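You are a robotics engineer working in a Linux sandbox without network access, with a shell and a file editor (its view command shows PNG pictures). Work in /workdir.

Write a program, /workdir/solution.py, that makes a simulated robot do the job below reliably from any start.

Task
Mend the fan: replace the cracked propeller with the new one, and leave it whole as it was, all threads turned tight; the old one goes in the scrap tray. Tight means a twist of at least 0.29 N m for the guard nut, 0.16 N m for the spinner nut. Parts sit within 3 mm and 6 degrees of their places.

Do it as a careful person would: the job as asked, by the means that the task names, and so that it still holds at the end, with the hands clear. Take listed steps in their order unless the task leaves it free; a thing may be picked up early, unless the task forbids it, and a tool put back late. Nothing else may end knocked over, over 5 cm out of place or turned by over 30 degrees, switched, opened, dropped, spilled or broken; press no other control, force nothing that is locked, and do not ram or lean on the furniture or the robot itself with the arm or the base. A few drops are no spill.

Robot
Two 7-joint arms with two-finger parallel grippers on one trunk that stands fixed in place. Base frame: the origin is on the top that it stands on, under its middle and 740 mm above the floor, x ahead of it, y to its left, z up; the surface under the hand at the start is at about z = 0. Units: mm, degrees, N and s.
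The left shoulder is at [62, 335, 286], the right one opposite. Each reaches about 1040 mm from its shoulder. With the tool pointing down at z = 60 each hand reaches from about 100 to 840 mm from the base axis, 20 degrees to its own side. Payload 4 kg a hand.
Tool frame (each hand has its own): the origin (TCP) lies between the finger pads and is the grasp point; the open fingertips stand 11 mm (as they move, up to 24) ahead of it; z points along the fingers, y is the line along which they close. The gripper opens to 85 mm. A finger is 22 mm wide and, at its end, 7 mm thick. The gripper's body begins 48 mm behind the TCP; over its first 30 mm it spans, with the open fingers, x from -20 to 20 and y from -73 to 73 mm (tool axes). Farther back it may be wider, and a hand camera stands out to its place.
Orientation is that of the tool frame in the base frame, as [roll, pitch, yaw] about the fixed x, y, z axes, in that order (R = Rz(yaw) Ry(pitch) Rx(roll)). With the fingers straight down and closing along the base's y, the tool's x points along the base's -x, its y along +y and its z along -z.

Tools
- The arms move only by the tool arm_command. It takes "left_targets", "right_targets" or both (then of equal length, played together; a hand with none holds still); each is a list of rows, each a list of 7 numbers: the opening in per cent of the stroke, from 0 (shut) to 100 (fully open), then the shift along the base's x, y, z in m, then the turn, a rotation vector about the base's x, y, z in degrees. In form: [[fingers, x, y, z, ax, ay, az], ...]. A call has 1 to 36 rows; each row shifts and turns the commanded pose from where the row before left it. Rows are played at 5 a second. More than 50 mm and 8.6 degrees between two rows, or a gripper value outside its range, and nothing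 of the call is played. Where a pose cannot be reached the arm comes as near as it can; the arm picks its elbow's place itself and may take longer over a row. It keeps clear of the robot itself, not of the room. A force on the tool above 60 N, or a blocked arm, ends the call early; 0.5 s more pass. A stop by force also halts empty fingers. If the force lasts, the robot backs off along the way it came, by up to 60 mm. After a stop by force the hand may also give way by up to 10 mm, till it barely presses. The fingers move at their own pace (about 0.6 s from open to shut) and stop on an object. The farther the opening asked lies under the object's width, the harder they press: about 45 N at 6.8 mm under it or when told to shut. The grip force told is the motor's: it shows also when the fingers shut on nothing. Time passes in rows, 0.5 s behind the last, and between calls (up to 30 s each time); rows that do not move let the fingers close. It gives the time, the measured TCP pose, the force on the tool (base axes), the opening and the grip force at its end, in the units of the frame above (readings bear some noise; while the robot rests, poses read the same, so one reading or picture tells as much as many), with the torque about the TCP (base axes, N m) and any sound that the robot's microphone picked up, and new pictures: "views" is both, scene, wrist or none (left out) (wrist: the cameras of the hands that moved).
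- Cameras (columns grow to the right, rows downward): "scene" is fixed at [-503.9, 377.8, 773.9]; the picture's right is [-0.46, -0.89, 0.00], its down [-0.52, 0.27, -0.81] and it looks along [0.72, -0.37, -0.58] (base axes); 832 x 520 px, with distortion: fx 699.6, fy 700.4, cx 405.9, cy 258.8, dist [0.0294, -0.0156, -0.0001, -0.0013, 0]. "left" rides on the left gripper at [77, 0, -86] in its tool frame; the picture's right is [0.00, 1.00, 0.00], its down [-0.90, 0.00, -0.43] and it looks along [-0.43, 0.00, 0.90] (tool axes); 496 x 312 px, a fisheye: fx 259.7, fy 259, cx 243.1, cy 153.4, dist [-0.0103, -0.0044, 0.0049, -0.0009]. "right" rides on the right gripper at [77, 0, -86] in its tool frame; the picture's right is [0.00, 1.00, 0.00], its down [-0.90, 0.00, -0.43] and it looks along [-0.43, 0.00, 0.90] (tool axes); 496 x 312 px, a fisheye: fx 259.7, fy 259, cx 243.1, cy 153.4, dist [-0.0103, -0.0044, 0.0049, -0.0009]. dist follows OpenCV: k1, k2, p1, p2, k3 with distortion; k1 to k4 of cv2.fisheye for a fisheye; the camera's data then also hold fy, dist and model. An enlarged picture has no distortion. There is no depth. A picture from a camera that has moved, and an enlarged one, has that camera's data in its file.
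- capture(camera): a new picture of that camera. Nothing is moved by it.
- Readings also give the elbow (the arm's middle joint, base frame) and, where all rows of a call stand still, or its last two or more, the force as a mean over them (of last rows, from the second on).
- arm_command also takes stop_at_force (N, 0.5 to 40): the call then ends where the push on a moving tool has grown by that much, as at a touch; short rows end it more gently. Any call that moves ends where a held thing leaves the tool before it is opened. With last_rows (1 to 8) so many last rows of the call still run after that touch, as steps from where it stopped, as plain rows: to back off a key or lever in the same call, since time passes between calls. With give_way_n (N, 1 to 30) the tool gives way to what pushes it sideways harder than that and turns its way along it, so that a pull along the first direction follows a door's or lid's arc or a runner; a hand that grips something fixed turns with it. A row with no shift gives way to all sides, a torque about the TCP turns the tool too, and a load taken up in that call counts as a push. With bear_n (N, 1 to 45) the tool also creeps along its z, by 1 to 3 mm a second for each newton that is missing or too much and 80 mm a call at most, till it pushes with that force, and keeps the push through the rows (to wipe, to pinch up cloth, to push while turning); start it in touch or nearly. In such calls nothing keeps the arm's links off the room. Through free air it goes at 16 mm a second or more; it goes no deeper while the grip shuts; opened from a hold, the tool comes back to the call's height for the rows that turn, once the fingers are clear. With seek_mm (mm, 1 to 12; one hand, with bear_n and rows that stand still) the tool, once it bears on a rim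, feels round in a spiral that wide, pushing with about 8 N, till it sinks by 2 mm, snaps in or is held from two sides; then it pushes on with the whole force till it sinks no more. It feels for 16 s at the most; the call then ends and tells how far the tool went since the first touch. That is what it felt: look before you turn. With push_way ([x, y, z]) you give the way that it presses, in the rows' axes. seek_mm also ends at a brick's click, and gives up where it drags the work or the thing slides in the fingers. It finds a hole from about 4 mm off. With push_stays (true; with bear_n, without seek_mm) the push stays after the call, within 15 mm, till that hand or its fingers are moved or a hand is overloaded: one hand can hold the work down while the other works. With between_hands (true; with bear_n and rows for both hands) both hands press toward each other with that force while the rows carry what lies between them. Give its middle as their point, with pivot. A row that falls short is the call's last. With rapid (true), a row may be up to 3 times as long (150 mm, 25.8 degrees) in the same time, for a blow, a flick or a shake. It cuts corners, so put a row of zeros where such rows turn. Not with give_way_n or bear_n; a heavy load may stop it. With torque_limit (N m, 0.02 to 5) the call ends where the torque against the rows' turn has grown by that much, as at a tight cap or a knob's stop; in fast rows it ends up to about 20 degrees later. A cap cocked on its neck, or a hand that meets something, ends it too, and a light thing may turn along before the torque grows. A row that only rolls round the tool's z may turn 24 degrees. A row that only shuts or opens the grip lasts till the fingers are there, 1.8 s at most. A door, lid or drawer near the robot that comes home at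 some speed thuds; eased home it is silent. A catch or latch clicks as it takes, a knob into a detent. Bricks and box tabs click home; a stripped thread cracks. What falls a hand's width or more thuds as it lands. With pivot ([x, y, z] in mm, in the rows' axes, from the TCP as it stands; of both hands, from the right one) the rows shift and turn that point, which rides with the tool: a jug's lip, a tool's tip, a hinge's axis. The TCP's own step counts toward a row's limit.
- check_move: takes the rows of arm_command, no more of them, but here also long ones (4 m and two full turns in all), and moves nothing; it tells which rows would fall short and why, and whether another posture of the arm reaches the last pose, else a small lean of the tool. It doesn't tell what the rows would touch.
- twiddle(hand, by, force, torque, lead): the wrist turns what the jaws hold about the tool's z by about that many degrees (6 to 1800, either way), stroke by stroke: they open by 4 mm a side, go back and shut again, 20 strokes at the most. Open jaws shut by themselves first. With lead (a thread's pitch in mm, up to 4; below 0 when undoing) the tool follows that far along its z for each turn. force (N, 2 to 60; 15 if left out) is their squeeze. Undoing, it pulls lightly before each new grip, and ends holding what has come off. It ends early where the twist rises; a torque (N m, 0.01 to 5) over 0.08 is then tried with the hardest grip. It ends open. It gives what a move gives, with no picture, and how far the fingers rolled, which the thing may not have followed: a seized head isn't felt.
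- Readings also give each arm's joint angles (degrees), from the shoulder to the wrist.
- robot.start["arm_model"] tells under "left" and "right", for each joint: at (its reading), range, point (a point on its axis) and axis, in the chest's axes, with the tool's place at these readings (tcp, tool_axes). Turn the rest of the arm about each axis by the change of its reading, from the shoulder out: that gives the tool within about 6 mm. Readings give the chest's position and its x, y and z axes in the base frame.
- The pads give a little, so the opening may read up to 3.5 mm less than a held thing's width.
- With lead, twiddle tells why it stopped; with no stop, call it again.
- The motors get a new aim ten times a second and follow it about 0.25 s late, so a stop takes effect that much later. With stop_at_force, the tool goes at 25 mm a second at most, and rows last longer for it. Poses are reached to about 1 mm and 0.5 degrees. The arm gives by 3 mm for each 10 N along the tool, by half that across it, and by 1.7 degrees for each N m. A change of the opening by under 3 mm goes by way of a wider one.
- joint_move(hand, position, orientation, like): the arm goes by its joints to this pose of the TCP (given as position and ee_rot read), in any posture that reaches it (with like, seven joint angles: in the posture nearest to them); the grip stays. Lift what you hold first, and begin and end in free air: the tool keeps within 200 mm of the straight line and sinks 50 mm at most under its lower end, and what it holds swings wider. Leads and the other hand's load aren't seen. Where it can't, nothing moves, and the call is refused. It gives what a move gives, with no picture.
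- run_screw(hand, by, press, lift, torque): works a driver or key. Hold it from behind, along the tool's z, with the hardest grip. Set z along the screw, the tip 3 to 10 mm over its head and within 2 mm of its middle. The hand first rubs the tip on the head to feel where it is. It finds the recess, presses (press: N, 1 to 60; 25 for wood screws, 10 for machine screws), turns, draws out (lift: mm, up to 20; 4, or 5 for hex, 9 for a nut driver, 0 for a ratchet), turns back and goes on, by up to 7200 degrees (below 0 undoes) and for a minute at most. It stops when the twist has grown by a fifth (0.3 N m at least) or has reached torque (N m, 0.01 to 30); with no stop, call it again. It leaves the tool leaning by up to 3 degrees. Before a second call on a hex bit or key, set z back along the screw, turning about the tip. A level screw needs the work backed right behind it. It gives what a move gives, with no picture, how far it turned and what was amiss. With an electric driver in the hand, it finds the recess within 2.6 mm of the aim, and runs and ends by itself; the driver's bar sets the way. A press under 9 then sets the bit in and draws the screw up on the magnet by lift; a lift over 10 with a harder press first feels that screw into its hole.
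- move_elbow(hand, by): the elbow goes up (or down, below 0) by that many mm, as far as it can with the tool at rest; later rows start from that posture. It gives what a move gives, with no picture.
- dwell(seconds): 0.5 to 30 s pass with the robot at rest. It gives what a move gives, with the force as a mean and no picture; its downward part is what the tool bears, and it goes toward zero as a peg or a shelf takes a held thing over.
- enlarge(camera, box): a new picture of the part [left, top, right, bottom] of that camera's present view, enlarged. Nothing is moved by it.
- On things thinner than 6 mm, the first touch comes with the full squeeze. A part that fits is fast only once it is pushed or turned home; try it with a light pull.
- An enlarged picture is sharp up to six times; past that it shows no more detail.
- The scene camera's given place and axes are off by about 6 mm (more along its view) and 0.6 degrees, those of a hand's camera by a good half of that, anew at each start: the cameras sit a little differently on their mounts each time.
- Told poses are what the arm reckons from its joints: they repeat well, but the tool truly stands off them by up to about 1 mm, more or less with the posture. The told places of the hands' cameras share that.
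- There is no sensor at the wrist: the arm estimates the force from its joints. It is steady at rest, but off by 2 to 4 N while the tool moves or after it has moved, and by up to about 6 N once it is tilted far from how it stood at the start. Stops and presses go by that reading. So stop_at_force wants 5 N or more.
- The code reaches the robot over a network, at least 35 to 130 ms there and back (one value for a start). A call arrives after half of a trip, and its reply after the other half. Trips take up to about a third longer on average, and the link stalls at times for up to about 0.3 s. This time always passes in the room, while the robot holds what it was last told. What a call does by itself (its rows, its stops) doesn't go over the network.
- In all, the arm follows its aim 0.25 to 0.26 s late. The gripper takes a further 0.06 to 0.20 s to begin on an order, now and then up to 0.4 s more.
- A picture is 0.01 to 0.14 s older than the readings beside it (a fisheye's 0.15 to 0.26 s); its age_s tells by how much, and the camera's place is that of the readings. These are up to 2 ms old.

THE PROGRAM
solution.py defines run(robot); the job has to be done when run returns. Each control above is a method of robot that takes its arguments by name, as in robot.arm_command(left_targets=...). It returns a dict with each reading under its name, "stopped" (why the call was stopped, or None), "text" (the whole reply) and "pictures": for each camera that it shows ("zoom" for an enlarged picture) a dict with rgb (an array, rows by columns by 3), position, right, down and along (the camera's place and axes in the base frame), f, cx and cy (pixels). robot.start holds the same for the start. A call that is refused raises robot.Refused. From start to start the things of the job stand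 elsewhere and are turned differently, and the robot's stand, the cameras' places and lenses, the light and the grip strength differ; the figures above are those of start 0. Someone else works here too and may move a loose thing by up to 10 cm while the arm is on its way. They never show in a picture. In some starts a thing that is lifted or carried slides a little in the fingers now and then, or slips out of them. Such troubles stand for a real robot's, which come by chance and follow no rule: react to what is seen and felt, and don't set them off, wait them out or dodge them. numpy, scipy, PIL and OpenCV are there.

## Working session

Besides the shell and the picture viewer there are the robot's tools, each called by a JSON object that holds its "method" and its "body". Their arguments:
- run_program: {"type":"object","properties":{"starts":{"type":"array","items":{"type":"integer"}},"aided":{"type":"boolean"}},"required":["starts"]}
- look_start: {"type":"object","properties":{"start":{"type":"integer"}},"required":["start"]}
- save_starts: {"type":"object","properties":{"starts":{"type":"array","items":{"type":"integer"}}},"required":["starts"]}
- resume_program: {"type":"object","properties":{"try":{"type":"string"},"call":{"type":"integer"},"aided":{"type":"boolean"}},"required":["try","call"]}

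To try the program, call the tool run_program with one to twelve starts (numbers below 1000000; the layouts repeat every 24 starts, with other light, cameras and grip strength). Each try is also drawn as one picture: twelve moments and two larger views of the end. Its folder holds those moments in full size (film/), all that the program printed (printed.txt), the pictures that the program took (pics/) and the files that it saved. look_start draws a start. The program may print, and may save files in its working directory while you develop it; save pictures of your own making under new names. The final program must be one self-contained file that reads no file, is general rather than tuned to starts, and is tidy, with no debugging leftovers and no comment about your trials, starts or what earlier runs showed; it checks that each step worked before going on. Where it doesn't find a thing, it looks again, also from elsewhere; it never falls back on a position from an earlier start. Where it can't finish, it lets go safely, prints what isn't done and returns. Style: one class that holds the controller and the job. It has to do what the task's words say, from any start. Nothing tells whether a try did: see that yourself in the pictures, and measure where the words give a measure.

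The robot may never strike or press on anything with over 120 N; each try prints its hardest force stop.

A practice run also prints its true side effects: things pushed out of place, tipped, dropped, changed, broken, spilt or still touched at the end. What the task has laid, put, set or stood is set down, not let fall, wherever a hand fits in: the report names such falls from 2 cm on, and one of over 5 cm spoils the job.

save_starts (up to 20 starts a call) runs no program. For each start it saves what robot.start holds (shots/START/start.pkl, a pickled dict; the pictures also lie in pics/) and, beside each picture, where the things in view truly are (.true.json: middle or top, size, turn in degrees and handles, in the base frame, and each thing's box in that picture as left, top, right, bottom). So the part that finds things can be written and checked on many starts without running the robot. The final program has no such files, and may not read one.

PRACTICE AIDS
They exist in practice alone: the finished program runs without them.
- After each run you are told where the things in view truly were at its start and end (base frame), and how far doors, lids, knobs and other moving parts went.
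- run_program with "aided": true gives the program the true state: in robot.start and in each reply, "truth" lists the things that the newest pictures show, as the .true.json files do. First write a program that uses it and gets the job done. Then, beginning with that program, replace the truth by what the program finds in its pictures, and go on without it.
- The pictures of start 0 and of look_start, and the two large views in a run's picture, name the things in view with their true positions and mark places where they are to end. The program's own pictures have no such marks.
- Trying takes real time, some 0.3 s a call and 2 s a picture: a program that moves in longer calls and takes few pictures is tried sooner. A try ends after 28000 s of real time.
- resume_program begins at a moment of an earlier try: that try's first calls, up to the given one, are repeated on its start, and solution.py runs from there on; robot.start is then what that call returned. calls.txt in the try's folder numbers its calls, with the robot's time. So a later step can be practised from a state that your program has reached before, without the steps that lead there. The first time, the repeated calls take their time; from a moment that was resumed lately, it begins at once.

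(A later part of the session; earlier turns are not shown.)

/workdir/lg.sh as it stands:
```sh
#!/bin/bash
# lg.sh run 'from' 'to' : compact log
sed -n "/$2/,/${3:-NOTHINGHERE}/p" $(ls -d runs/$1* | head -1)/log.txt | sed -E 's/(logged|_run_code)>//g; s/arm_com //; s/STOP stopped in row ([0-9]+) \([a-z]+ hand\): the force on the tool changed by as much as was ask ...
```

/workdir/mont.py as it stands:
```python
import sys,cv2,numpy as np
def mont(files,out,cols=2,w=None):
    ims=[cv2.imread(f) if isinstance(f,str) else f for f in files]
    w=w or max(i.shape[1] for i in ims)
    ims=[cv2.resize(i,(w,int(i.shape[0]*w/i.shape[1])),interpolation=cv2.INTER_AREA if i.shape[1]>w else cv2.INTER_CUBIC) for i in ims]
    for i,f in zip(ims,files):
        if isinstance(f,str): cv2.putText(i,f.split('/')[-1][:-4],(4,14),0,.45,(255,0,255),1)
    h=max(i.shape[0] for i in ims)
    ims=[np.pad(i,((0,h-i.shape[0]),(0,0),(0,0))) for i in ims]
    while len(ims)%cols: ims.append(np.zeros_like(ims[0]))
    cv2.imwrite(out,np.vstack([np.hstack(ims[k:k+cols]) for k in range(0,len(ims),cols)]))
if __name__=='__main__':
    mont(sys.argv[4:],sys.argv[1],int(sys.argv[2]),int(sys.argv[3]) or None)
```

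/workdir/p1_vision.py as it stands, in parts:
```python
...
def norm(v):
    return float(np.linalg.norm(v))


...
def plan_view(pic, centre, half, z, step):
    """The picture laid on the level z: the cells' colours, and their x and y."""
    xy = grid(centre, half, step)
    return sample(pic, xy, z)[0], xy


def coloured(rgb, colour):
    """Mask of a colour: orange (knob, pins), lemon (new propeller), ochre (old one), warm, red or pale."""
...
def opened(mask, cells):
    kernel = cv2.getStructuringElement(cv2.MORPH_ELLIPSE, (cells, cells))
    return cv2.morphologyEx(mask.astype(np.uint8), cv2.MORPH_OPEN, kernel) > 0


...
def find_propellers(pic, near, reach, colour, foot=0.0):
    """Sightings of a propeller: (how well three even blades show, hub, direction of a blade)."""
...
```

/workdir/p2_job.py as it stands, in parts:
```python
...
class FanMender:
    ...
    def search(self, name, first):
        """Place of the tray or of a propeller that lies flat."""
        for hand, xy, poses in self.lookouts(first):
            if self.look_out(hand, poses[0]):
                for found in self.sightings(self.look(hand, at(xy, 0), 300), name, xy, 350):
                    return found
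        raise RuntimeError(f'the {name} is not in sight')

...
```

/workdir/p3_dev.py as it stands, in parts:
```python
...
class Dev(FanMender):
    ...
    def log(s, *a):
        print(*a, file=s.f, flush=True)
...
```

View /workdir/runs/038_start142/film.png

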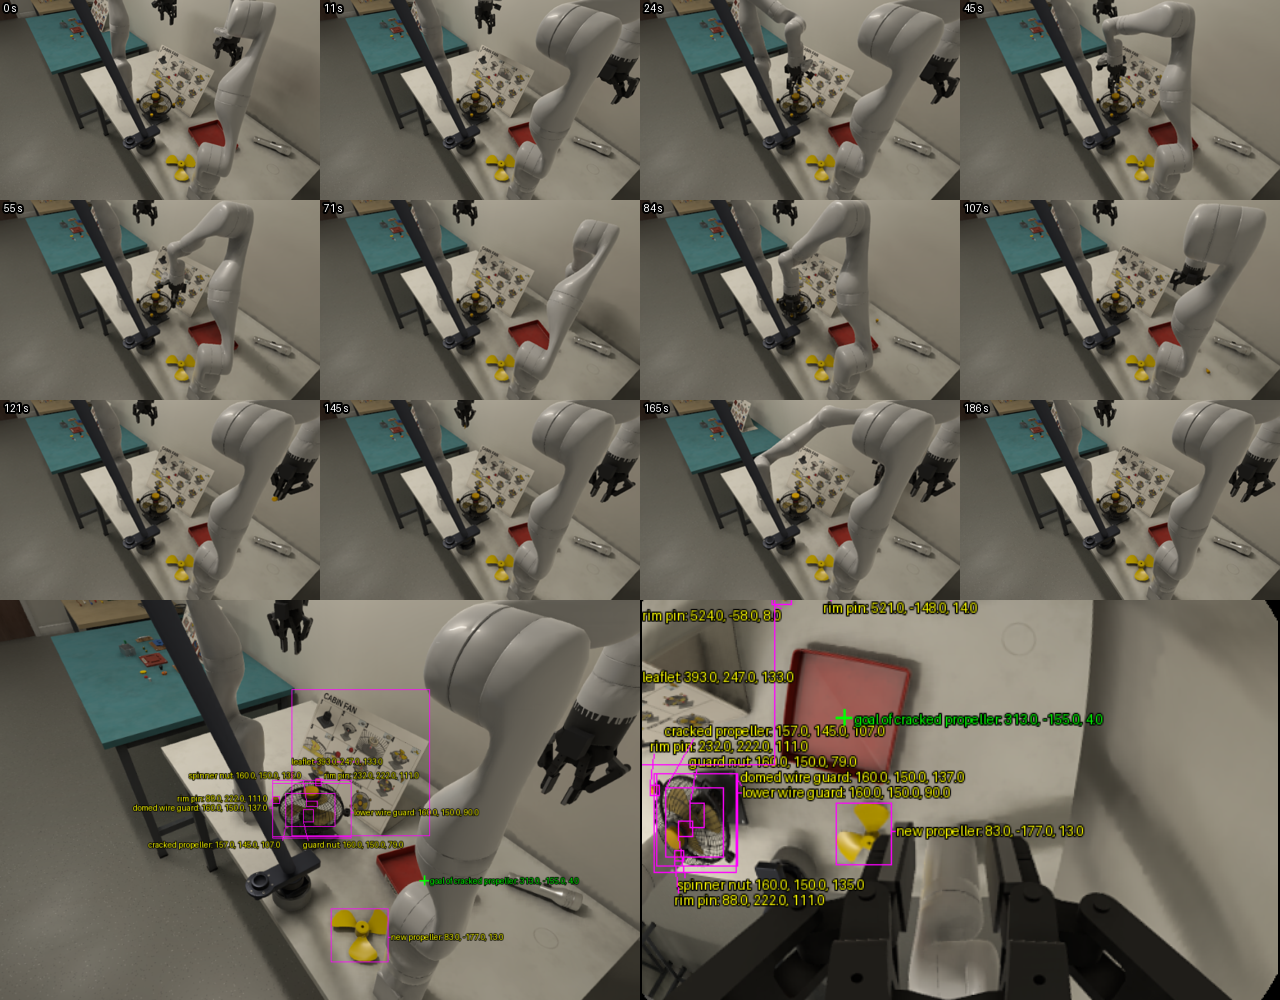

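```bash
cd /workdir && grep -n "leant\|hardest" runs/038_*/log.txt | cut -c1-60,200-600 | head -50; echo; W=400 ./lg.sh 038_start121 '===== put the pin 3 on' '===== let go' | head -70
```

```text
runs/038_start121/log.txt:606:379 t=974.3 arm_com l logged>p in row 3 (left hand): the arm was blocked; the commanded pose is now the measured one ['left hand out of reach, approached as far as the arm can: row 2 (row 2: joint 6 at its end (1 is at the shoulder); short by 27.0 mm and 2.0 degrees)', 'the left forearm leant on something, up to 23 N']
runs/038_start121/log.txt:610:380 t=975.2 arm_com l logged>pout of reach, approached as far as the arm can: row 1 (row 1: joint 6 at its end (1 is at the shoulder); short by 27.0 mm and 2.0 degrees)', 'the left forearm leant on something, up to 10 N']
runs/038_start121/log.txt:614:381 t=976.0 arm_com l logged>pout of reach, approached as far as the arm can: row 1 (row 1: joint 6 at its end (1 is at the shoulder); short by 21.0 mm and 2.0 degrees)', 'the left forearm leant on something, up to 6 N']
runs/038_start121/log.txt:618:382 t=976.9 arm_com l logged>pout of reach, approached as far as the arm can: row 1 (row 1: joint 6 at its end (1 is at the shoulder); short by 19.0 mm and 2.0 degrees)', 'the left forearm leant on something, up to 7 N']
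runs/038_start121/log.txt:622:383 t=980.5 arm_com l abandon>1, 30] STOP stopped in row 15 (left hand): the arm was blocked (forearm on something outside); the commanded pose is now the measured one ['the left forearm leant on something, up to 62 N', 'hardest press of base, trunk or arm so far: 50 N']
runs/038_start121/log.txt:624:384 t=988.3 arm_com l abandon> 33]  ['the left forearm leant on something, up to 17 N', 'hardest press of base, trunk or arm so far: 50 N']
runs/038_start121/log.txt:626:385 t=990.0 arm_com l abandon>33] STOP stopped in row 6 (left hand): the force on the tool changed by as much as was asked; the commanded pose now lies on the row's line, as far along as th ['hardest press of base, trunk or arm so far: 50 N']
runs/038_start121/log.txt:628:386 t=991.1 arm_com l abandon>33] STOP stopped in row 3 (left hand): the force on the tool changed by as much as was asked; the commanded pose now lies on the row's line, as far along as th ['the left forearm leant on something, up to 15 N', 'hardest press of base, trunk or arm so far: 50 N']
runs/038_start121/log.txt:630:387 t=992.3 arm_com l logged>a of base, trunk or arm so far: 50 N']
runs/038_start121/log.txt:631:388 t=993.5 arm_com l logged>aow 4 (left hand): the arm was blocked; the commanded pose is now the measured one ['the left forearm leant on something, up to 23 N', 'hardest press of base, trunk or arm so far: 50 N']
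runs/038_start121/log.txt:634:389 t=995.0 arm_com l logged>r 5 (left hand): the arm was blocked; the commanded pose is now the measured one ['the left forearm leant on something, up to 45 N', 'hardest press of base, trunk or arm so far: 50 N']
runs/038_start142/log.txt:140:89 t=150.3 arm_com l stand_up>ped in row 21 (left hand): the arm was blocked; the commanded pose is now the measured one ['left hand out of reach, approached as far as the arm can: row 21 (row 21: joint 6 at its end (1 is at the shoulder); short by 26.0 mm and 2.0 degrees)', 'the left forearm leant on something, up to 73 N', 'hardest press of base, trunk or arm so far: 64 N']
runs/038_start142/log.txt:144:90 t=151.5 arm_com l logged>pu in row 1 (left hand): the arm was blocked; the commanded pose is now the measured one ['the left forearm leant on something, up to 18 N', 'hardest press of base, trunk or arm so far: 64 N']
runs/038_start142/log.txt:148:91 t=152.4 arm_com l logged>pud in row 1 (left hand): the arm was blocked; the commanded pose is now the measured one ['left hand out of reach, approached as far as the arm can: row 1 (row 1: joint 6 at its end (1 is at the shoulder); short by 8.0 mm and 1.0 degrees)', 'the left forearm leant on something, up to 23 N', 'hardest press of base, trunk or arm so far: 64 N']
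runs/038_start142/log.txt:152:92 t=153.7 arm_com l logged>pu in row 2 (left hand): the arm was blocked; the commanded pose is now the measured one ['left hand out of reach, approached as far as the arm can: row 1 (row 1: joint 6 at its end (1 is at the shoulder); short by 8.0 mm and 1.0 degrees)', 'the left forearm leant on something, up to 37 N', 'hardest press of base, trunk or arm so far: 64 N']
runs/038_start142/log.txt:156:93 t=154.8 arm_com l logged>pu out of reach, approached as far as the arm can: row 1 (row 1: joint 6 at its end (1 is at the shoulder); short by 22.0 mm and 2.0 degrees)', 'the left forearm leant on something, up to 13 N', 'hardest press of base, trunk or arm so far: 64 N']
runs/038_start142/log.txt:160:94 t=155.9 arm_com l logged>pud in row 2 (left hand): the arm was blocked (forearm on something outside); the commanded pose is now the measured one ['left hand out of reach, approached as far as the arm can: row 1 (row 1: joint 6 at its end (1 is at the shoulder); short by 21.0 mm and 2.0 degrees)', 'the left forearm leant on something, up to 32 N', 'hardest press of base, trunk or arm so far: 64 N']
runs/038_start142/log.txt:164:95 t=156.8 arm_com l logged>puout of reach, approached as far as the arm can: row 1 (row 1: joint 6 at its end (1 is at the shoulder); short by 22.0 mm and 2.0 degrees)', 'hardest press of base, trunk or arm so far: 64 N']
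runs/038_start142/log.txt:168:96 t=157.7 arm_com l logged>pu out of reach, approached as far as the arm can: row 1 (row 1: joint 6 at its end (1 is at the shoulder); short by 20.0 mm and 2.0 degrees)', 'hardest press of base, trunk or arm so far: 64 N']
runs/038_start142/log.txt:172:97 t=158.6 arm_com l logged>pu out of reach, approached as far as the arm can: row 1 (row 1: joint 6 at its end (1 is at the shoulder); short by 19.0 mm and 2.0 degrees)', 'the left forearm leant on something, up to 16 N', 'hardest press of base, trunk or arm so far: 64 N']
runs/038_start142/log.txt:176:98 t=159.4 arm_com l logged>pud out of reach, approached as far as the arm can: row 1 (row 1: joint 6 at its end (1 is at the shoulder); short by 17.0 mm and 2.0 degrees)', 'the left forearm leant on something, up to 33 N', 'hardest press of base, trunk or arm so far: 64 N']
runs/038_start142/log.txt:180:99 t=160.3 arm_com l logged>pud out of reach, approached as far as the arm can: row 1 (row 1: joint 6 at its end (1 is at the shoulder); short by 16.0 mm and 2.0 degrees)', 'the left forearm leant on something, up to 26 N', 'hardest press of base, trunk or arm so far: 64 N']
runs/038_start142/log.txt:184:100 t=161.2 arm_com l logged>p out of reach, approached as far as the arm can: row 1 (row 1: joint 6 at its end (1 is at the shoulder); short by 14.0 mm and 2.0 degrees)', 'the left forearm leant on something, up to 29 N', 'hardest press of base, trunk or arm so far: 64 N']
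runs/038_start142/log.txt:188:101 t=165.2 arm_com l abandon>, 30] STOP stopped in row 17 (left hand): the arm was blocked; the commanded pose is now the measured one ['the left forearm leant on something, up to 37 N', 'hardest press of base, trunk or arm so far: 64 N']
runs/038_start142/log.txt:190:102 t=172.9 arm_com l abandon>3, 33]  ['the left forearm leant on something, up to 11 N', 'hardest press of base, trunk or arm so far: 64 N']
runs/038_start142/log.txt:192:103 t=175.5 arm_com l abandon>9, 33] STOP stopped in row 10 (left hand): the force on the tool changed by as much as was asked; the commanded pose now lies on the row's line, as far along as t ['the left forearm leant on something, up to 4 N', 'hardest press of base, trunk or arm so far: 64 N']
runs/038_start142/log.txt:194:104 t=176.8 arm_com l abandon>9, 33] STOP stopped in row 3 (left hand): the force on the tool changed by as much as was asked; the commanded pose now lies on the row's line, as far along as th ['hardest press of base, trunk or arm so far: 64 N']
runs/038_start142/log.txt:196:105 t=178.1 arm_com l logged>as of base, trunk or arm so far: 64 N']
runs/038_start142/log.txt:197:106 t=179.4 arm_com l logged>an row 4 (left hand): the arm was blocked (forearm on something outside); the commanded pose is now the measured one ['the left forearm leant on something, up to 41 N', 'hardest press of base, trunk or arm so far: 64 N']
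runs/038_start142/log.txt:200:107 t=181.6 arm_com l logged>rm leant on something, up to 6 N', 'hardest press of base, trunk or arm so far: 64 N']
runs/038_start142/log.txt:201:108 t=185.8 arm_com l _run_codrm leant on something, up to 7 N', 'hardest press of base, trunk or arm so far: 64 N']

===== put the pin 3 on wall 30569 t 852.7 call 307
   chose right 0 [30,3]
308 t=854.0 r fly>move  p [88.7,121.5,235.0] r [-179.9,-0.2,135.1] F [0.3,0.2,0.1] w 28.5 q [68,26,-27,90,12,67,38]  
309 t=859.9 r put_on>pick_up>fly  p [320.3,-388.7,182.8] r [179.7,0.0,-12.9] F [-0.5,-1.3,0.4] w 28.5 q [5,4,19,128,-2,47,2]  
310 t=861.3 r fly>move  p [319.9,-389.5,84.4] r [179.7,0.0,-12.9] F [0.3,-0.7,-0.1] w 28.5 q [1,20,18,137,-14,24,15]  
311 enlarge right look>look pic 36
!!!!! the pin 3 does not stand where it did
===== recover the pin 3 wall 30578 t 861.3 call 311
312 t=864.2 r rise>move  p [319.9,-389.7,322.5] r [179.8,-0.2,-12.9] F [-0.3,0.5,1.1] w 85.2 q [10,-6,20,109,2,76,-3]  
313 t=865.2 r look_out>fly  p [320.4,-389.4,329.6] r [180.0,-6.0,-13.0] F [-0.2,0.4,0.2] w 85.2 q [10,-11,18,112,4,73,-6]  
314 enlarge right look>look pic 37
315 t=867.7 r look_out>fly  p [375.5,-485.2,329.2] r [-179.9,-6.1,-71.3] F [-1.2,0.5,0.4] w 85.2 q [0,3,23,100,4,73,-49]  
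316 enlarge right look>look pic 38
   located pin 3 ('right',array([ 411.23,-434.22,  13.97]))
317 t=870.6 r look_out>fly  p [354.0,-432.1,319.4] r [179.9,-12.2,-1.7] F [0.0,-0.4,1.4] w 85.2 q [4,-9,24,113,0,64,18]  
318 enlarge right look>look pic 39
319 t=872.1 r rise>move  p [354.2,-432.4,322.8] r [179.9,-12.2,-1.8] F [0.1,0.5,0.9] w 85.2 q [4,-9,24,112,0,64,18]  
320 t=874.4 r look_out>fly  p [357.4,-193.3,329.7] r [179.8,-6.0,24.8] F [-0.1,-0.2,0.8] w 85.2 q [22,-2,-3,104,0,71,0]  
321 enlarge right look>look pic 40
322 t=880.4 r recover>fetch>fly  p [395.0,-467.9,285.5] r [179.9,20.0,-117.9] F [0.3,0.0,0.8] w 34.8 q [-10,12,36,103,-27,75,-64]  
323 t=882.1 r fly>move  p [394.5,-467.8,115.6] r [179.9,20.0,-117.8] F [-0.2,-1.1,0.6] w 34.8 q [-18,28,29,119,-43,51,-41]  
324 t=883.0 r settle>move  p [394.6,-468.0,116.4] r [180.0,20.0,-117.8] F [0.0,-1.0,1.3] w 34.8 q [-17,28,30,119,-43,52,-41]  
325 t=887.8 r advance>move {'saf': 6} p [410.5,-437.8,25.9] r [179.9,20.0,-117.8] F [-1.6,0.0,2.4] w 34.8 q [-20,40,20,123,-60,38,-28] TOUCH21 
326 t=888.9 r advance>move {'saf': 6} p [410.5,-437.9,25.4] r [180.0,20.0,-117.8] F [-0.5,-0.2,1.6] w 34.8 q [-20,40,20,123,-60,38,-28] TOUCH2 
327 t=889.8 r recover>fetch>move  p [410.0,-438.9,26.5] r [180.0,20.0,-117.8] F [-0.7,-0.3,0.6] w 34.8 q [-20,40,20,123,-60,38,-28]  
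328 t=891.1 r close_on>grip  p [410.0,-439.9,30.0] r [-179.9,20.0,-117.8] F [-2.2,-0.4,8.4] w 17.2 q [-20,39,20,123,-59,39,-29]  
   load pin 3 [ 3.    0.   30.83] foot [ 413.18 -432.84    0.  ]
329 t=893.9 r recover>fetch>move  p [394.4,-468.9,115.9] r [-180.0,20.0,-117.8] F [0.0,0.2,0.9] w 17.2 q [-18,28,29,119,-43,51,-41]  
      + held [ 0.1  5.  25.4] tilt 73 at [394.0,-459.0,92.0]
330 t=895.5 r fly>move  p [394.2,-468.6,255.9] r [-180.0,20.0,-117.8] F [1.3,-0.1,1.5] w 17.2 q [-12,14,34,107,-28,71,-61]  
      + held [ 0.3  4.7 25.3] tilt 73 at [394.0,-459.0,232.0]
331 t=898.9 r put_down>fly  p [291.6,-478.1,114.8] r [-180.0,20.0,-17.8] F [0.0,0.4,2.7] w 17.2 q [-17,28,16,117,-3,56,16]  
      + held [ 0.1  4.7 25.3] tilt 73 at [282.0,-480.0,91.0]
332 t=900.0 r fly>move  p [292.2,-478.1,67.3] r [-180.0,20.0,-17.9] F [0.2,-0.9,1.2] w 17.2 q [-18,34,15,119,-5,47,18]  
      + held [ 0.3  4.6 24.7] tilt 73 at [283.0,-480.0,44.0]
333 t=901.0 r put_down>move  p [292.4,-477.4,67.0] r [-180.0,20.0,-17.9] F [0.5,-1.1,1.0] w 17.2 q [-18,34,14,119,-5,48,17]  
      + held [ 0.3  4.4 25.4] tilt 73 at [283.0,-479.0,43.0]
334 t=903.6 r advance>move {'saf': 12} p [292.9,-477.4,30.1] r [-180.0,20.0,-17.9] F [0.4,0.0,3.2] w 16.8 q [-19,39,13,120,-6,41,18] TOUCH10 
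      + held [-0.1  4.6 25.7] tilt 73 at [283.0,-479.0,6.0]
335 t=904.7 r advance>move {'saf': 12} p [293.0,-477.4,30.1] r [-180.0,20.0,-17.9] F [0.4,-1.0,2.9] w 16.8 q [-19,39,13,120,-6,41,18] TOUCH3 
      + held [-0.6  4.6 24.8] tilt 73 at [283.0,-479.0,7.0]
336 t=906.0 r let_go>grip  p [293.0,-477.4,30.0] r [-180.0,20.0,-17.9] F [0.4,-0.8,1.8] w 34.8 q [-19,39,13,120,-6,41,18]  
337 t=907.4 r let_go>move  p [307.1,-482.5,72.3] r [180.0,19.9,-17.9] F [-0.6,0.2,1.2] w 34.8 q [-18,34,14,116,-5,50,17]  
   put pin 3 [ 285.65 -475.03] bias [-0.66 -0.26 -0.  ] astray {'pin 3'}
===== recover the pin 3 wall 30640 t 907.4 call 337
338 t=909.7 r rise>move  p [307.0,-482.2,322.7] r [179.8,20.1,-17.9] F [-0.2,0.9,1.3] w 85.2 q [-15,12,16,93,1,94,14]  
339 t=911.7 r look_out>fly  p [284.8,-475.3,328.9] r [-179.9,-5.9,-32.3] F [-0.3,0.6,-0.3] w 85.2 q [-15,-11,15,112,3,73,-4]  
340 enlarge right look>look pic 41
341 t=914.3 r look_out>fly  p [454.9,-474.7,339.9] r [-180.0,-5.9,25.0] F [-0.6,1.2,0.5] w 85.2 q [-12,12,15,87,-8,77,53]  
342 t=915.2 r fly>move  p [454.6,-474.8,329.4] r [-180.0,-5.9,24.9] F [-1.3,1.1,1.3] w 85.2 q [-12,12,14,89,-8,76,53]  
343 enlarge right look>look pic 42
   located pin 3 ('right',array([ 284.39,-474.27,   7.32]))
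344 t=916.3 r fly>move  p [454.4,-474.5,340.7] r [-180.0,-6.0,24.9] F [-0.9,0.5,-0.1] w 85.2 q [-12,12,14,87,-8,78,53]  
345 t=918.8 r look_out>fly  p [234.8,-443.2,319.2] r [179.8,-12.2,-32.4] F [-0.8,0.6,1.9] w 85.2 q [-20,-24,7,123,4,69,-7]  
346 enlarge right look>look pic 43
347 t=922.9 r recover>take_by_shank>fly  p [276.1,-492.7,97.3] r [-179.9,0.0,67.7] F [0.0,0.2,1.0] w 27.5 q [-26,18,14,136,-9,28,115]  
348 t=923.9 r fly>move  p [275.8,-492.7,93.4] r [-179.9,0.0,67.6] F [-0.1,0.3,1.8] w 27.5 q [-26,18,14,136,-10,26,116]  
349 enlarge right look>look pic 44
350 t=925.3 r settle>move  p [277.2,-493.2,45.2] r [-179.9,0.0,67.6] F [-0.7,-0.5,1.3] w 27.5 q [-31,27,8,138,-14,15,120]  
351 t=926.2 r settle>move  p [277.9,-494.1,45.3] r [-179.9,0.0,67.1] F [-0.9,-0.4,1.4] w 27.5 q [-31,28,8,138,-14,15,119]  
352 t=928.0 r advance>move {'saf': 6} p [278.4,-494.7,24.2] r [-179.9,0.0,67.1] F [-0.3,0.3,2.0] w 27.5 q [-33,32,5,139,-15,10,120]  
353 t=928.9 r settle>move  p [278.3,-493.0,23.6] r [-179.9,0.0,67.0] F [0.3,-0.2,2.9] w 27.5 q [-33,32,5,139,-16,10,120]  
354 t=930.2 r close_on>grip  p [278.5,-493.0,24.0] r [-180.0,0.0,67.1] F [1.2,0.4,3.5] w 5.5 q [-33,32,5,139,-16,10,120]  
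   load pin 3 [ 1.39  0.   24.  ] foot [ 279.09 -491.74    0.  ]
355 t=931.8 r lift>move  p [278.4,-493.0,38.4] r [-179.9,0.0,67.0] F [-1.3,0.4,1.4] w 5.5 q [-32,29,7,138,-14,13,119]  
      + held [17.3 -0.1 17.4] tilt 72 at [285.0,-477.0,21.0]
356 t=934.1 r rise>move  p [277.7,-492.8,322.7] r [179.8,0.0,67.0] F [-0.9,0.2,1.3] w 5.5 q [-18,-6,17,109,2,76,102]  
      + held [17.  -0.4 17.7] tilt 72 at [284.0,-477.0,305.0]
357 t=936.7 r rest>swing  p [339.4,-330.0,429.9] r [180.0,-0.2,0.2] F [-0.7,0.1,0.7] w 5.5 q [-8,-4,-7,88,-1,96,1]  
      + held [17.5  0.1 18. ] tilt 71 at [357.0,-330.0,412.0]
```

```bash
cd /workdir && ./sm.sh 038_start88 | head -90
```

```text
== find the tray and the new propeller call 28
== take the pin 4 off call 28
   put pin 4 [339.72  60.42] bias [1.25 0.46 0.  ] astray set()
== take the pin 3 off call 46
   put pin 3 [394.99  11.06] bias [ 0.25 -0.25 -0.  ] astray set()
== take the pin 2 off call 64
   put pin 2 [420.58 -55.16] bias [-1.12  0.79  0.24] astray set()
== take the pin 1 off call 81
   put pin 1 [465.47  -0.19] bias [0.35 0.65 0.07] astray set()
== take the dome off call 99
   put dome [215.22 544.82] bias [ 0.96 -1.17 -0.  ] astray set()
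== take the spinner nut off call 119
   put spinner nut [ 421.11 -129.9 ] bias [0.05 0.91 0.  ] astray set()
== take the washer off call 141
   put washer [485.66 -69.07] bias [0.86 0.72 0.  ] astray set()
== take the old propeller off call 158
   put old propeller [ 216.8  -100.07] bias [ 0.6  -0.14 -0.  ] astray set()
== scrap the old propeller call 178
!!!!! something is in the way of the old propeller
== set the old propeller down call 196
   put old propeller [350.47 725.76] bias [1.01 0.2  0.  ] astray set()
== scrap the old propeller call 205
!!!!! something is in the way of the old propeller
== set the old propeller down call 224
   put old propeller [350.67 726.15] bias [0.74 0.18 0.  ] astray set()
== scrap the old propeller call 233
!!!!! something is in the way of the old propeller
== set the old propeller down call 252
   put old propeller [349.51 725.52] bias [0.62 0.4  0.  ] astray set()
== scrap the old propeller call 261
!!!!! something is in the way of the old propeller
== set the old propeller down call 280
   put old propeller [351.07 725.75] bias [0.6  0.42 0.  ] astray set()
== scrap the old propeller call 289
    306 l put_down>put_down>fly>move  p [351.1, 727.8, 269.3] r [179.0, 0.3, 158.5] w 0.0 q [-30, 29, 38, 81, -18, 76, -89] STOP stopped in row 7 (left hand): the held thing left the tool; the commanded pose is now the measured one 
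!!!!! the old propeller slipped from the fingers
== recover the old propeller call 307
   located old propeller ('left', ([353.28, 727.69,   1.62])) | true ['[213, -104, 17] -98 t0']
== scrap the old propeller call 315
!!!!! something is in the way of the old propeller
== set the old propeller down call 338
   put old propeller [351.04 724.67] bias [-0.94  0.07  0.  ] astray set()
== scrap the old propeller call 347
!!!!! something is in the way of the old propeller
== set the old propeller down call 366
   put old propeller [351.11 726.06] bias [-1.89  0.18  0.  ] astray set()
== scrap the old propeller call 375
!!!!! something is in the way of the old propeller
== set the old propeller down call 395
   put old propeller [349.98 725.19] bias [-1.89  0.18  0.  ] astray set()
== scrap the old propeller call 404
    420 l scrap>put_down>put_down>fly  p [219.6, -86.4, 224.1] r [-179.7, 0.1, -68.5] w 0.0 q [115, 42, 81, 95, -42, 80, 40] STOP stopped in row 35 (left hand): the held thing left the tool; the commanded pose is now the measured one ['heard: thud']
!!!!! the old propeller slipped from the fingers
== recover the old propeller call 421
   located old propeller ('left', ([243.96, -88.69,  30.49])) | true ['[214, -104, 19] -98 t6']
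== scrap the old propeller call 431
!!!!! the fingers met something above the old propeller
== recover the old propeller call 444
   located old propeller ('left', ([256.87, -82.2 ,  13.39])) | true ['[214, -105, 19] -97 t4']
== clear the hands call 452
== clear the hands call 454
```

View /workdir/runs/038_start88/film.png

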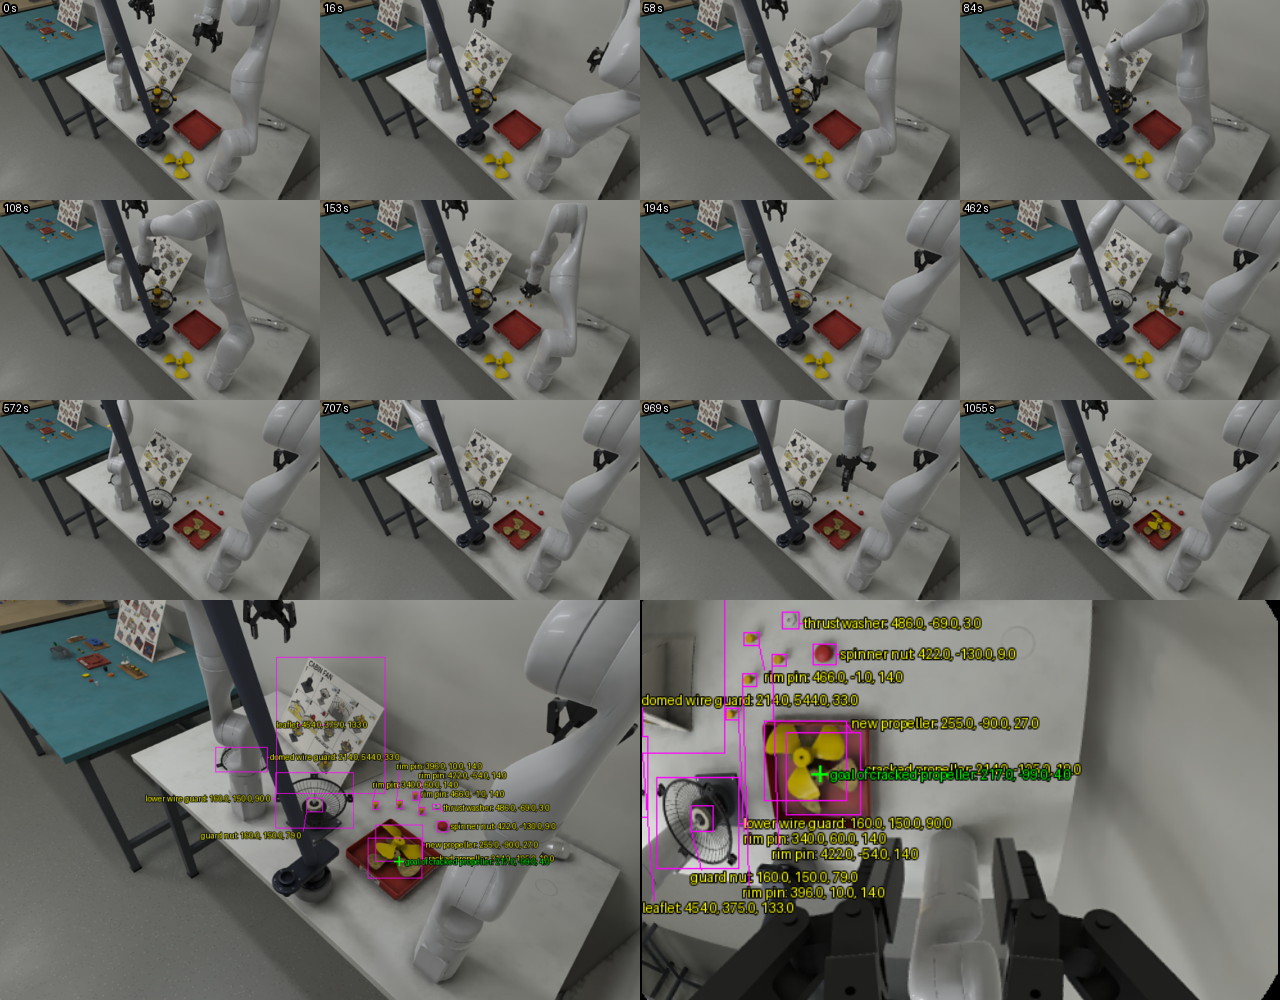

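```bash
cd /workdir && W=260 ./lg.sh 038_start88 '===== scrap the old propeller wall [0-9]* t [0-9.]* call 178' '===== set the old' | head -40; ls runs/038_start88 | head -30; cat t26.py | head -30
```

```text
===== scrap the old propeller wall 29963 t 471.6 call 178
179 t=474.1 l rise>move  p [216.7,-100.1,323.5] r [179.8,0.1,-69.8] F [-1.0,0.3,-1.6] w 85.3 q [46,25,-37,77,15,83,-13]  
180 t=475.1 l look_out>fly  p [217.6,-99.5,329.8] r [-180.0,-5.7,-69.8] F [-0.2,3.4,-2.5] w 85.3 q [43,20,-38,82,14,76,-12]  
181 enlarge left look>look pic 25
182 t=476.6 l look_out>fly  p [216.8,-100.3,329.4] r [-180.0,-5.7,-69.8] F [-0.8,2.8,-2.1] w 85.3 q [43,20,-38,82,14,76,-12]  
183 enlarge left look>look pic 26
   chose left 0 [28,30]
184 t=480.1 l scrap>pick_up>fly  p [-1.5,-162.2,252.3] r [180.0,-0.1,-127.1] F [1.6,0.3,-1.6] w 48.3 q [69,36,-49,79,27,77,8]  
185 t=482.0 l fly>move  p [-1.1,-161.5,86.1] r [-180.0,-0.1,-127.0] F [-0.3,1.7,-1.8] w 48.3 q [72,47,-42,93,37,54,0]  
186 enlarge left look>look pic 27
187 t=483.4 l settle>move  p [-3.7,-162.2,60.1] r [-180.0,-0.1,-127.0] F [-0.8,0.1,-1.5] w 48.3 q [73,50,-40,94,39,51,-2]  
188 t=485.0 l advance>move {'saf': 6} p [-3.8,-162.4,41.5] r [-180.0,-0.1,-127.0] F [-0.5,-1.0,-1.8] w 48.3 q [74,51,-39,94,40,49,-3]  
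189 t=486.4 l close_on>grip  p [-3.8,-162.4,41.6] r [-180.0,-0.1,-127.0] F [-0.1,-1.2,-1.8] w 31.6 q [74,51,-39,94,40,49,-3]  
   load old propeller [-0.21 -0.   41.6 ] foot [  -3.57 -162.4     0.  ]
190 t=487.8 l lift>move  p [-3.9,-162.4,53.8] r [-180.0,-0.2,-127.0] F [0.3,2.0,-2.2] w 31.6 q [74,50,-40,94,39,50,-2]  
      + held [-178.1 -137.5   36.2] tilt 0 at [213.0,-103.0,17.0]
191 t=489.7 l fly>move  p [-3.5,-162.0,223.0] r [179.9,-0.1,-127.0] F [-1.2,0.5,-1.5] w 31.6 q [70,38,-49,82,29,73,6]  
      + held [-177.8 -137.8  205.4] tilt 0 at [213.0,-103.0,17.0]
192 t=492.3 l put_down>fly  p [216.9,-99.7,223.2] r [-179.8,0.1,-70.2] F [-1.2,0.8,-1.6] w 31.6 q [46,29,-36,90,18,67,-16]  
      + held [  2.1   5.5 206.2] tilt 0 at [213.0,-103.0,17.0]
193 t=493.9 l fly>move  p [217.3,-99.9,89.5] r [-179.9,0.0,-69.8] F [-0.1,2.6,-3.4] w 31.6 q [51,39,-30,101,26,47,-23]  
      + held [ 1.4  5.2 72.5] tilt 0 at [213.0,-103.0,17.0]
194 t=495.0 l put_down>move  p [217.5,-99.9,90.3] r [-179.9,-0.1,-69.8] F [0.1,1.5,-2.9] w 31.6 q [51,39,-30,101,26,47,-23]  
      + held [ 1.2  5.4 73.3] tilt 0 at [213.0,-103.0,17.0]
195 t=496.8 l advance>move {'saf': 6} p [216.2,-99.5,71.5] r [-179.9,0.0,-69.8] F [-0.6,1.4,-1.1] w 31.6 q [52,41,-28,102,27,44,-24] TOUCH6 
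      + held [ 2.2  4.3 54.5] tilt 0 at [213.0,-103.0,17.0]
196 t=497.9 l advance>move {'saf': 6} p [217.0,-101.2,71.4] r [-179.9,-0.1,-69.8] F [-0.8,1.9,0.0] w 31.6 q [52,41,-28,102,27,44,-24] TOUCH2 
      + held [ 0.2  4.5 54.4] tilt 0 at [213.0,-103.0,17.0]
!!!!! something is in the way of the old propeller
===== set the old propeller down wall 30001 t 497.9 call 196
calls.txt
film
film.png
log.txt
look001.pkl
look001.png
look002.pkl
look002.png
look003.pkl
look003.png
look004.pkl
look004.png
look005.pkl
look005.png
look006.pkl
look006.png
look007.pkl
look007.png
look008.pkl
look008.png
look009.pkl
look009.png
look010.pkl
look010.png
look011.pkl
look011.png
look012.pkl
look012.png
look013.pkl
look013.png
import pickle,glob,time
exec(open('p1_vision.py').read()+open('p2_job.py').read())
np.set_printoptions(precision=0,suppress=True,linewidth=200)
for d in sorted(glob.glob('runs/034*')+glob.glob('runs/030*')):
    f=sorted(glob.glob(f'{d}/state*.pkl'))[4]
    m=FanMender.__new__(FanMender); m.__dict__.update(pickle.load(open(f,'rb')))
    out=[]
    for k in range(1,5):
        xy,r,t=m.pin_stance(f'pin {k}'); out.append((t,round(m.stance(m.main,at(xy,117),tilt=t)[0])))
    m.built=[]
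    xy=m.where['new propeller']; h,t=m.choose('new propeller',[at(xy,0),at(m.fan,94)]); me,r=m.stance(h,at(xy,21.5),BITE,t)
    print(d[5:],m.fan,out,'prop',xy,h,t,round(me))
```

```bash
cd /workdir && cat > t27.py <<'E'
import pickle,glob,re,sys
exec(open('p1_vision.py').read()+open('p2_job.py').read())
np.set_printoptions(precision=0,suppress=True,linewidth=200)
def load(d,n):
    pic=pickle.load(open(f'{d}/look{n:03d}.pkl','rb')); pic['rgb']=cv2.imread(f'{d}/look{n:03d}.png')[...,::-1].copy(); return pic
if __name__=='__main__':
  for d in sorted(glob.glob('runs/03[48]*')+glob.glob('runs/030*')):
    L=open(d+'/log.txt').read().split('\n')
    for i,l in enumerate(L):
        m=re.search(r'scrap>search>look>look pic (\d+)',l)
        if not m: continue
        pic=load(d,int(m.group(1)))
        t=L[i+1]
        old=re.search(r'cracked \[(-?\d+), (-?\d+)',t); new=re.search(r'new pro \[(-?\d+), (-?\d+)',t)
        out=[]
        for nm,mm in (('old',old),('new',new)):
            if not mm: continue
            xy=np.array(mm.groups(),float)
            r=[find_propellers(pic,xy,5,c) for c in ('ochre','lemon')]
            out.append(f"{nm} {[round(x[0][0],2) if x and norm(x[0][1]-xy)<15 else 0 for x in r]}")
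        print(d[5:],m.group(1),*out)
        break
E
python3 t27.py; python3 mont.py /tmp/m.png 2 600 runs/038_start88/look025.png runs/038_start88/look026.png
```

```text
030_start11 27 old [1.03, 0] new [0.8, 0.76]
030_start13 29 old [1.05, 0] new [1.03, 0.9]
034_start101 25 old [1.02, 0] new [1.0, 0.99]
034_start104 25 old [1.04, 0] new [0.83, 0.75]
034_start105 25 old [1.04, 0] new [0.98, 0.96]
034_start109 25 old [1.03, 0] new [0.78, 0.52]
034_start85 25 old [1.04, 0] new [0.87, 0.72]
034_start87 25 old [1.04, 0] new [0.7, 0.69]
034_start88 25 old [1.03, 0] new [1.04, 0.95]
034_start90 25 old [1.02, 0] new [0.86, 0.77]
034_start91 25 old [1.03, 0] new [0.94, 0.9]
034_start93 25 old [1.03, 0] new [0, 0]
034_start94 25 old [1.04, 0] new [1.03, 1.01]
034_start98 29 old [1.02, 0] new [0.57, 0.46]
038_start121 25 old [1.03, 0] new [0.81, 0.78]
038_start123 25 old [1.04, 0] new [0.95, 0.91]
038_start125 25 old [1.04, 0] new [1.02, 1.01]
038_start127 25 old [0.99, 0] new [0, 0]
038_start129 25 old [1.01, 0] new [0.98, 0.97]
038_start131 27 old [1.04, 0] new [0.91, 0.83]
038_start133 25 old [1.02, 0] new [0.5, 0]
038_start135 25 old [1.01, 0] new [0.93, 0.88]
038_start138 25 old [1.04, 0] new [0.9, 0.81]
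038_start140 25 old [1.03, 0] new [0, 0]
038_start88 25 old [1.02, 0] new [1.04, 0.95]
```

View /tmp/m.png

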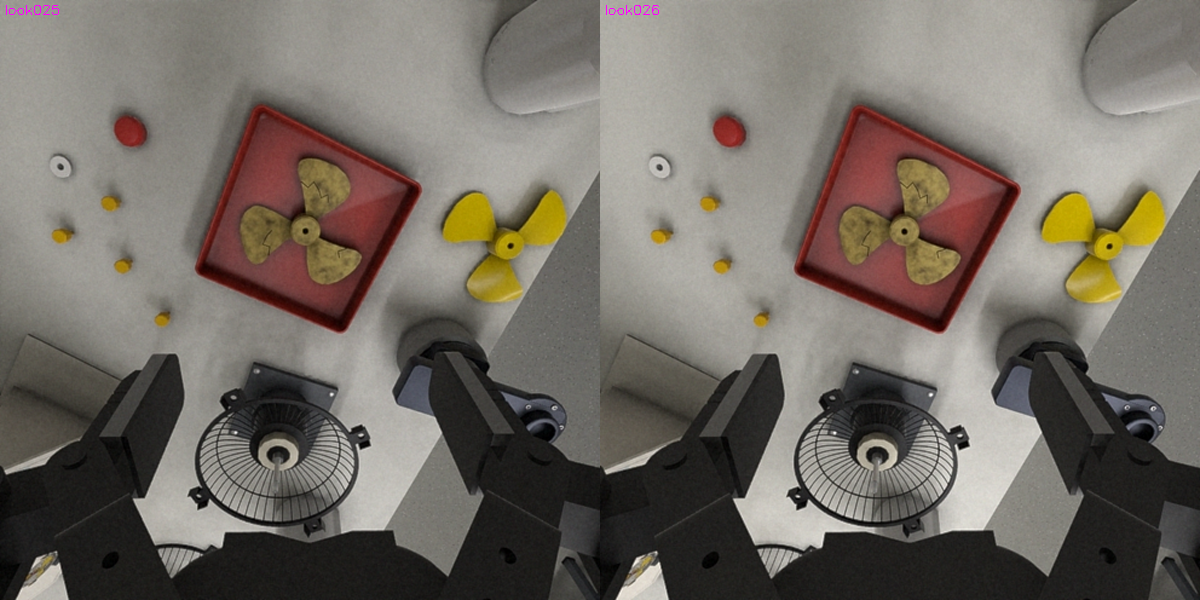

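```bash
cd /workdir && cat > t28.py <<'E'
from t27 import *
rows=[]
for d in sorted(glob.glob('runs/0[123]*')):
    try: L=open(d+'/log.txt').read().split('\n')
    except: continue
    k=0
    for i,l in enumerate(L):
        m=re.search(r'(enlarge|capture) (left|right) .* pic (\d+)',l)
        if not m or not L[i+1].startswith('      *'): continue
        try: pic=load(d,int(m.group(3)))
        except: continue
        if 'gains' not in pic or pic['position'][2]<350: continue
        for nm,key in (('old','cracked'),('new','new pro')):
            mm=re.search(key+r' \[(-?\d+), (-?\d+), (-?\d+)\] -?\d+ t(\d+)',L[i+1])
            if not mm: continue
            x,y,z,t=map(float,mm.groups())
            if z>60: continue
            rgb,xy=plan_view(pic,(x,y),80,z,2.0)
            w=opened(coloured(rgb,'warm'),3)&(np.linalg.norm(xy-(x,y),axis=2)<82)
            if w.sum()<1200: continue
            p=rgb[w]; r,g,b=p.T
            hue=60*(g-b)/np.maximum(r-b,1); pur=(r-b)/r
            rows.append((nm,d[5:],m.group(3),np.median(hue),np.median(pur),coloured(p,'lemon').mean(),coloured(p,'ochre').mean(),np.median(r),t,z))
pickle.dump(rows,open('/tmp/rows.pkl','wb'))
np.set_printoptions(precision=2)
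for nm in ('old','new'):
    a=np.array([r[3:] for r in rows if r[0]==nm]); print(nm,len(a)); print(np.percentile(a,[0,1,5,50,95,99,100],axis=0))
for r in sorted([r for r in rows if r[0]=='old'],key=lambda r:-r[5])[:6]: print(r[:3],np.array(r[3:]))
for r in sorted([r for r in rows if r[0]=='new'],key=lambda r:r[5])[:8]: print(r[:3],np.array(r[3:]))
E
python3 t28.py
```

```text
old 369
[[ 43.45   0.43   0.     0.89  86.63   0.    13.  ]
 [ 43.67   0.44   0.     0.91  92.77   0.    13.  ]
 [ 44.     0.45   0.     0.93 117.98   0.    17.  ]
 [ 44.82   0.47   0.     0.95 140.34   0.    17.  ]
 [ 45.77   0.51   0.     0.98 170.59 110.4   17.  ]
 [ 49.13   0.88   0.55   0.99 180.98 180.    19.  ]
 [ 51.08   0.95   0.67   0.99 189.33 180.    19.  ]]
new 1291
[[ 47.59   0.61   0.48   0.92 106.4    0.    13.  ]
 [ 49.4    0.64   0.6    0.95 122.87   0.    13.  ]
 [ 50.53   0.7    0.71   0.97 138.02   0.    13.  ]
 [ 52.22   0.9    0.89   0.99 184.72   0.    13.  ]
 [ 53.73   0.99   0.96   1.   233.09   0.    13.  ]
 [ 56.29   0.99   0.97   1.   247.53  14.    20.  ]
 [ 60.41   1.     0.99   1.   249.88 180.    30.  ]]
('old', '038_start88', '73') [ 51.08   0.95   0.67   0.99 161.44   4.    19.  ]
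('old', '038_start88', '65') [ 50.61   0.93   0.61   0.99 160.01   6.    19.  ]
('old', '038_start88', '64') [ 49.51   0.83   0.58   0.97 158.29   6.    19.  ]
('old', '038_start88', '66') [ 49.49   0.91   0.56   0.99 143.84   6.    19.  ]
('old', '038_start88', '67') [ 48.75   0.81   0.55   0.97 144.62   6.    19.  ]
('old', '038_start88', '74') [ 48.77   0.93   0.55   0.99 135.11   4.    19.  ]
('new', '038_start129', '3') [ 47.59   0.65   0.48   0.96 127.45   0.    13.  ]
('new', '030_start9', '2') [ 48.26   0.68   0.54   0.97 122.56   0.    13.  ]
('new', '030_start9', '3') [ 48.6    0.68   0.56   0.97 138.96   0.    13.  ]
('new', '034_start105', '3') [ 48.54   0.69   0.56   0.98 114.62   0.    13.  ]
('new', '026_start61', '36') [ 49.34   0.61   0.57   0.96 157.03   0.    13.  ]
('new', '038_start129', '2') [ 47.96   0.71   0.58   0.97 122.74   0.    13.  ]
('new', '026_start33', '3') [ 48.71   0.71   0.58   0.97 126.31   0.    13.  ]
('new', '026_start61', '24') [ 49.23   0.61   0.58   0.96 155.67   0.    13.  ]
```

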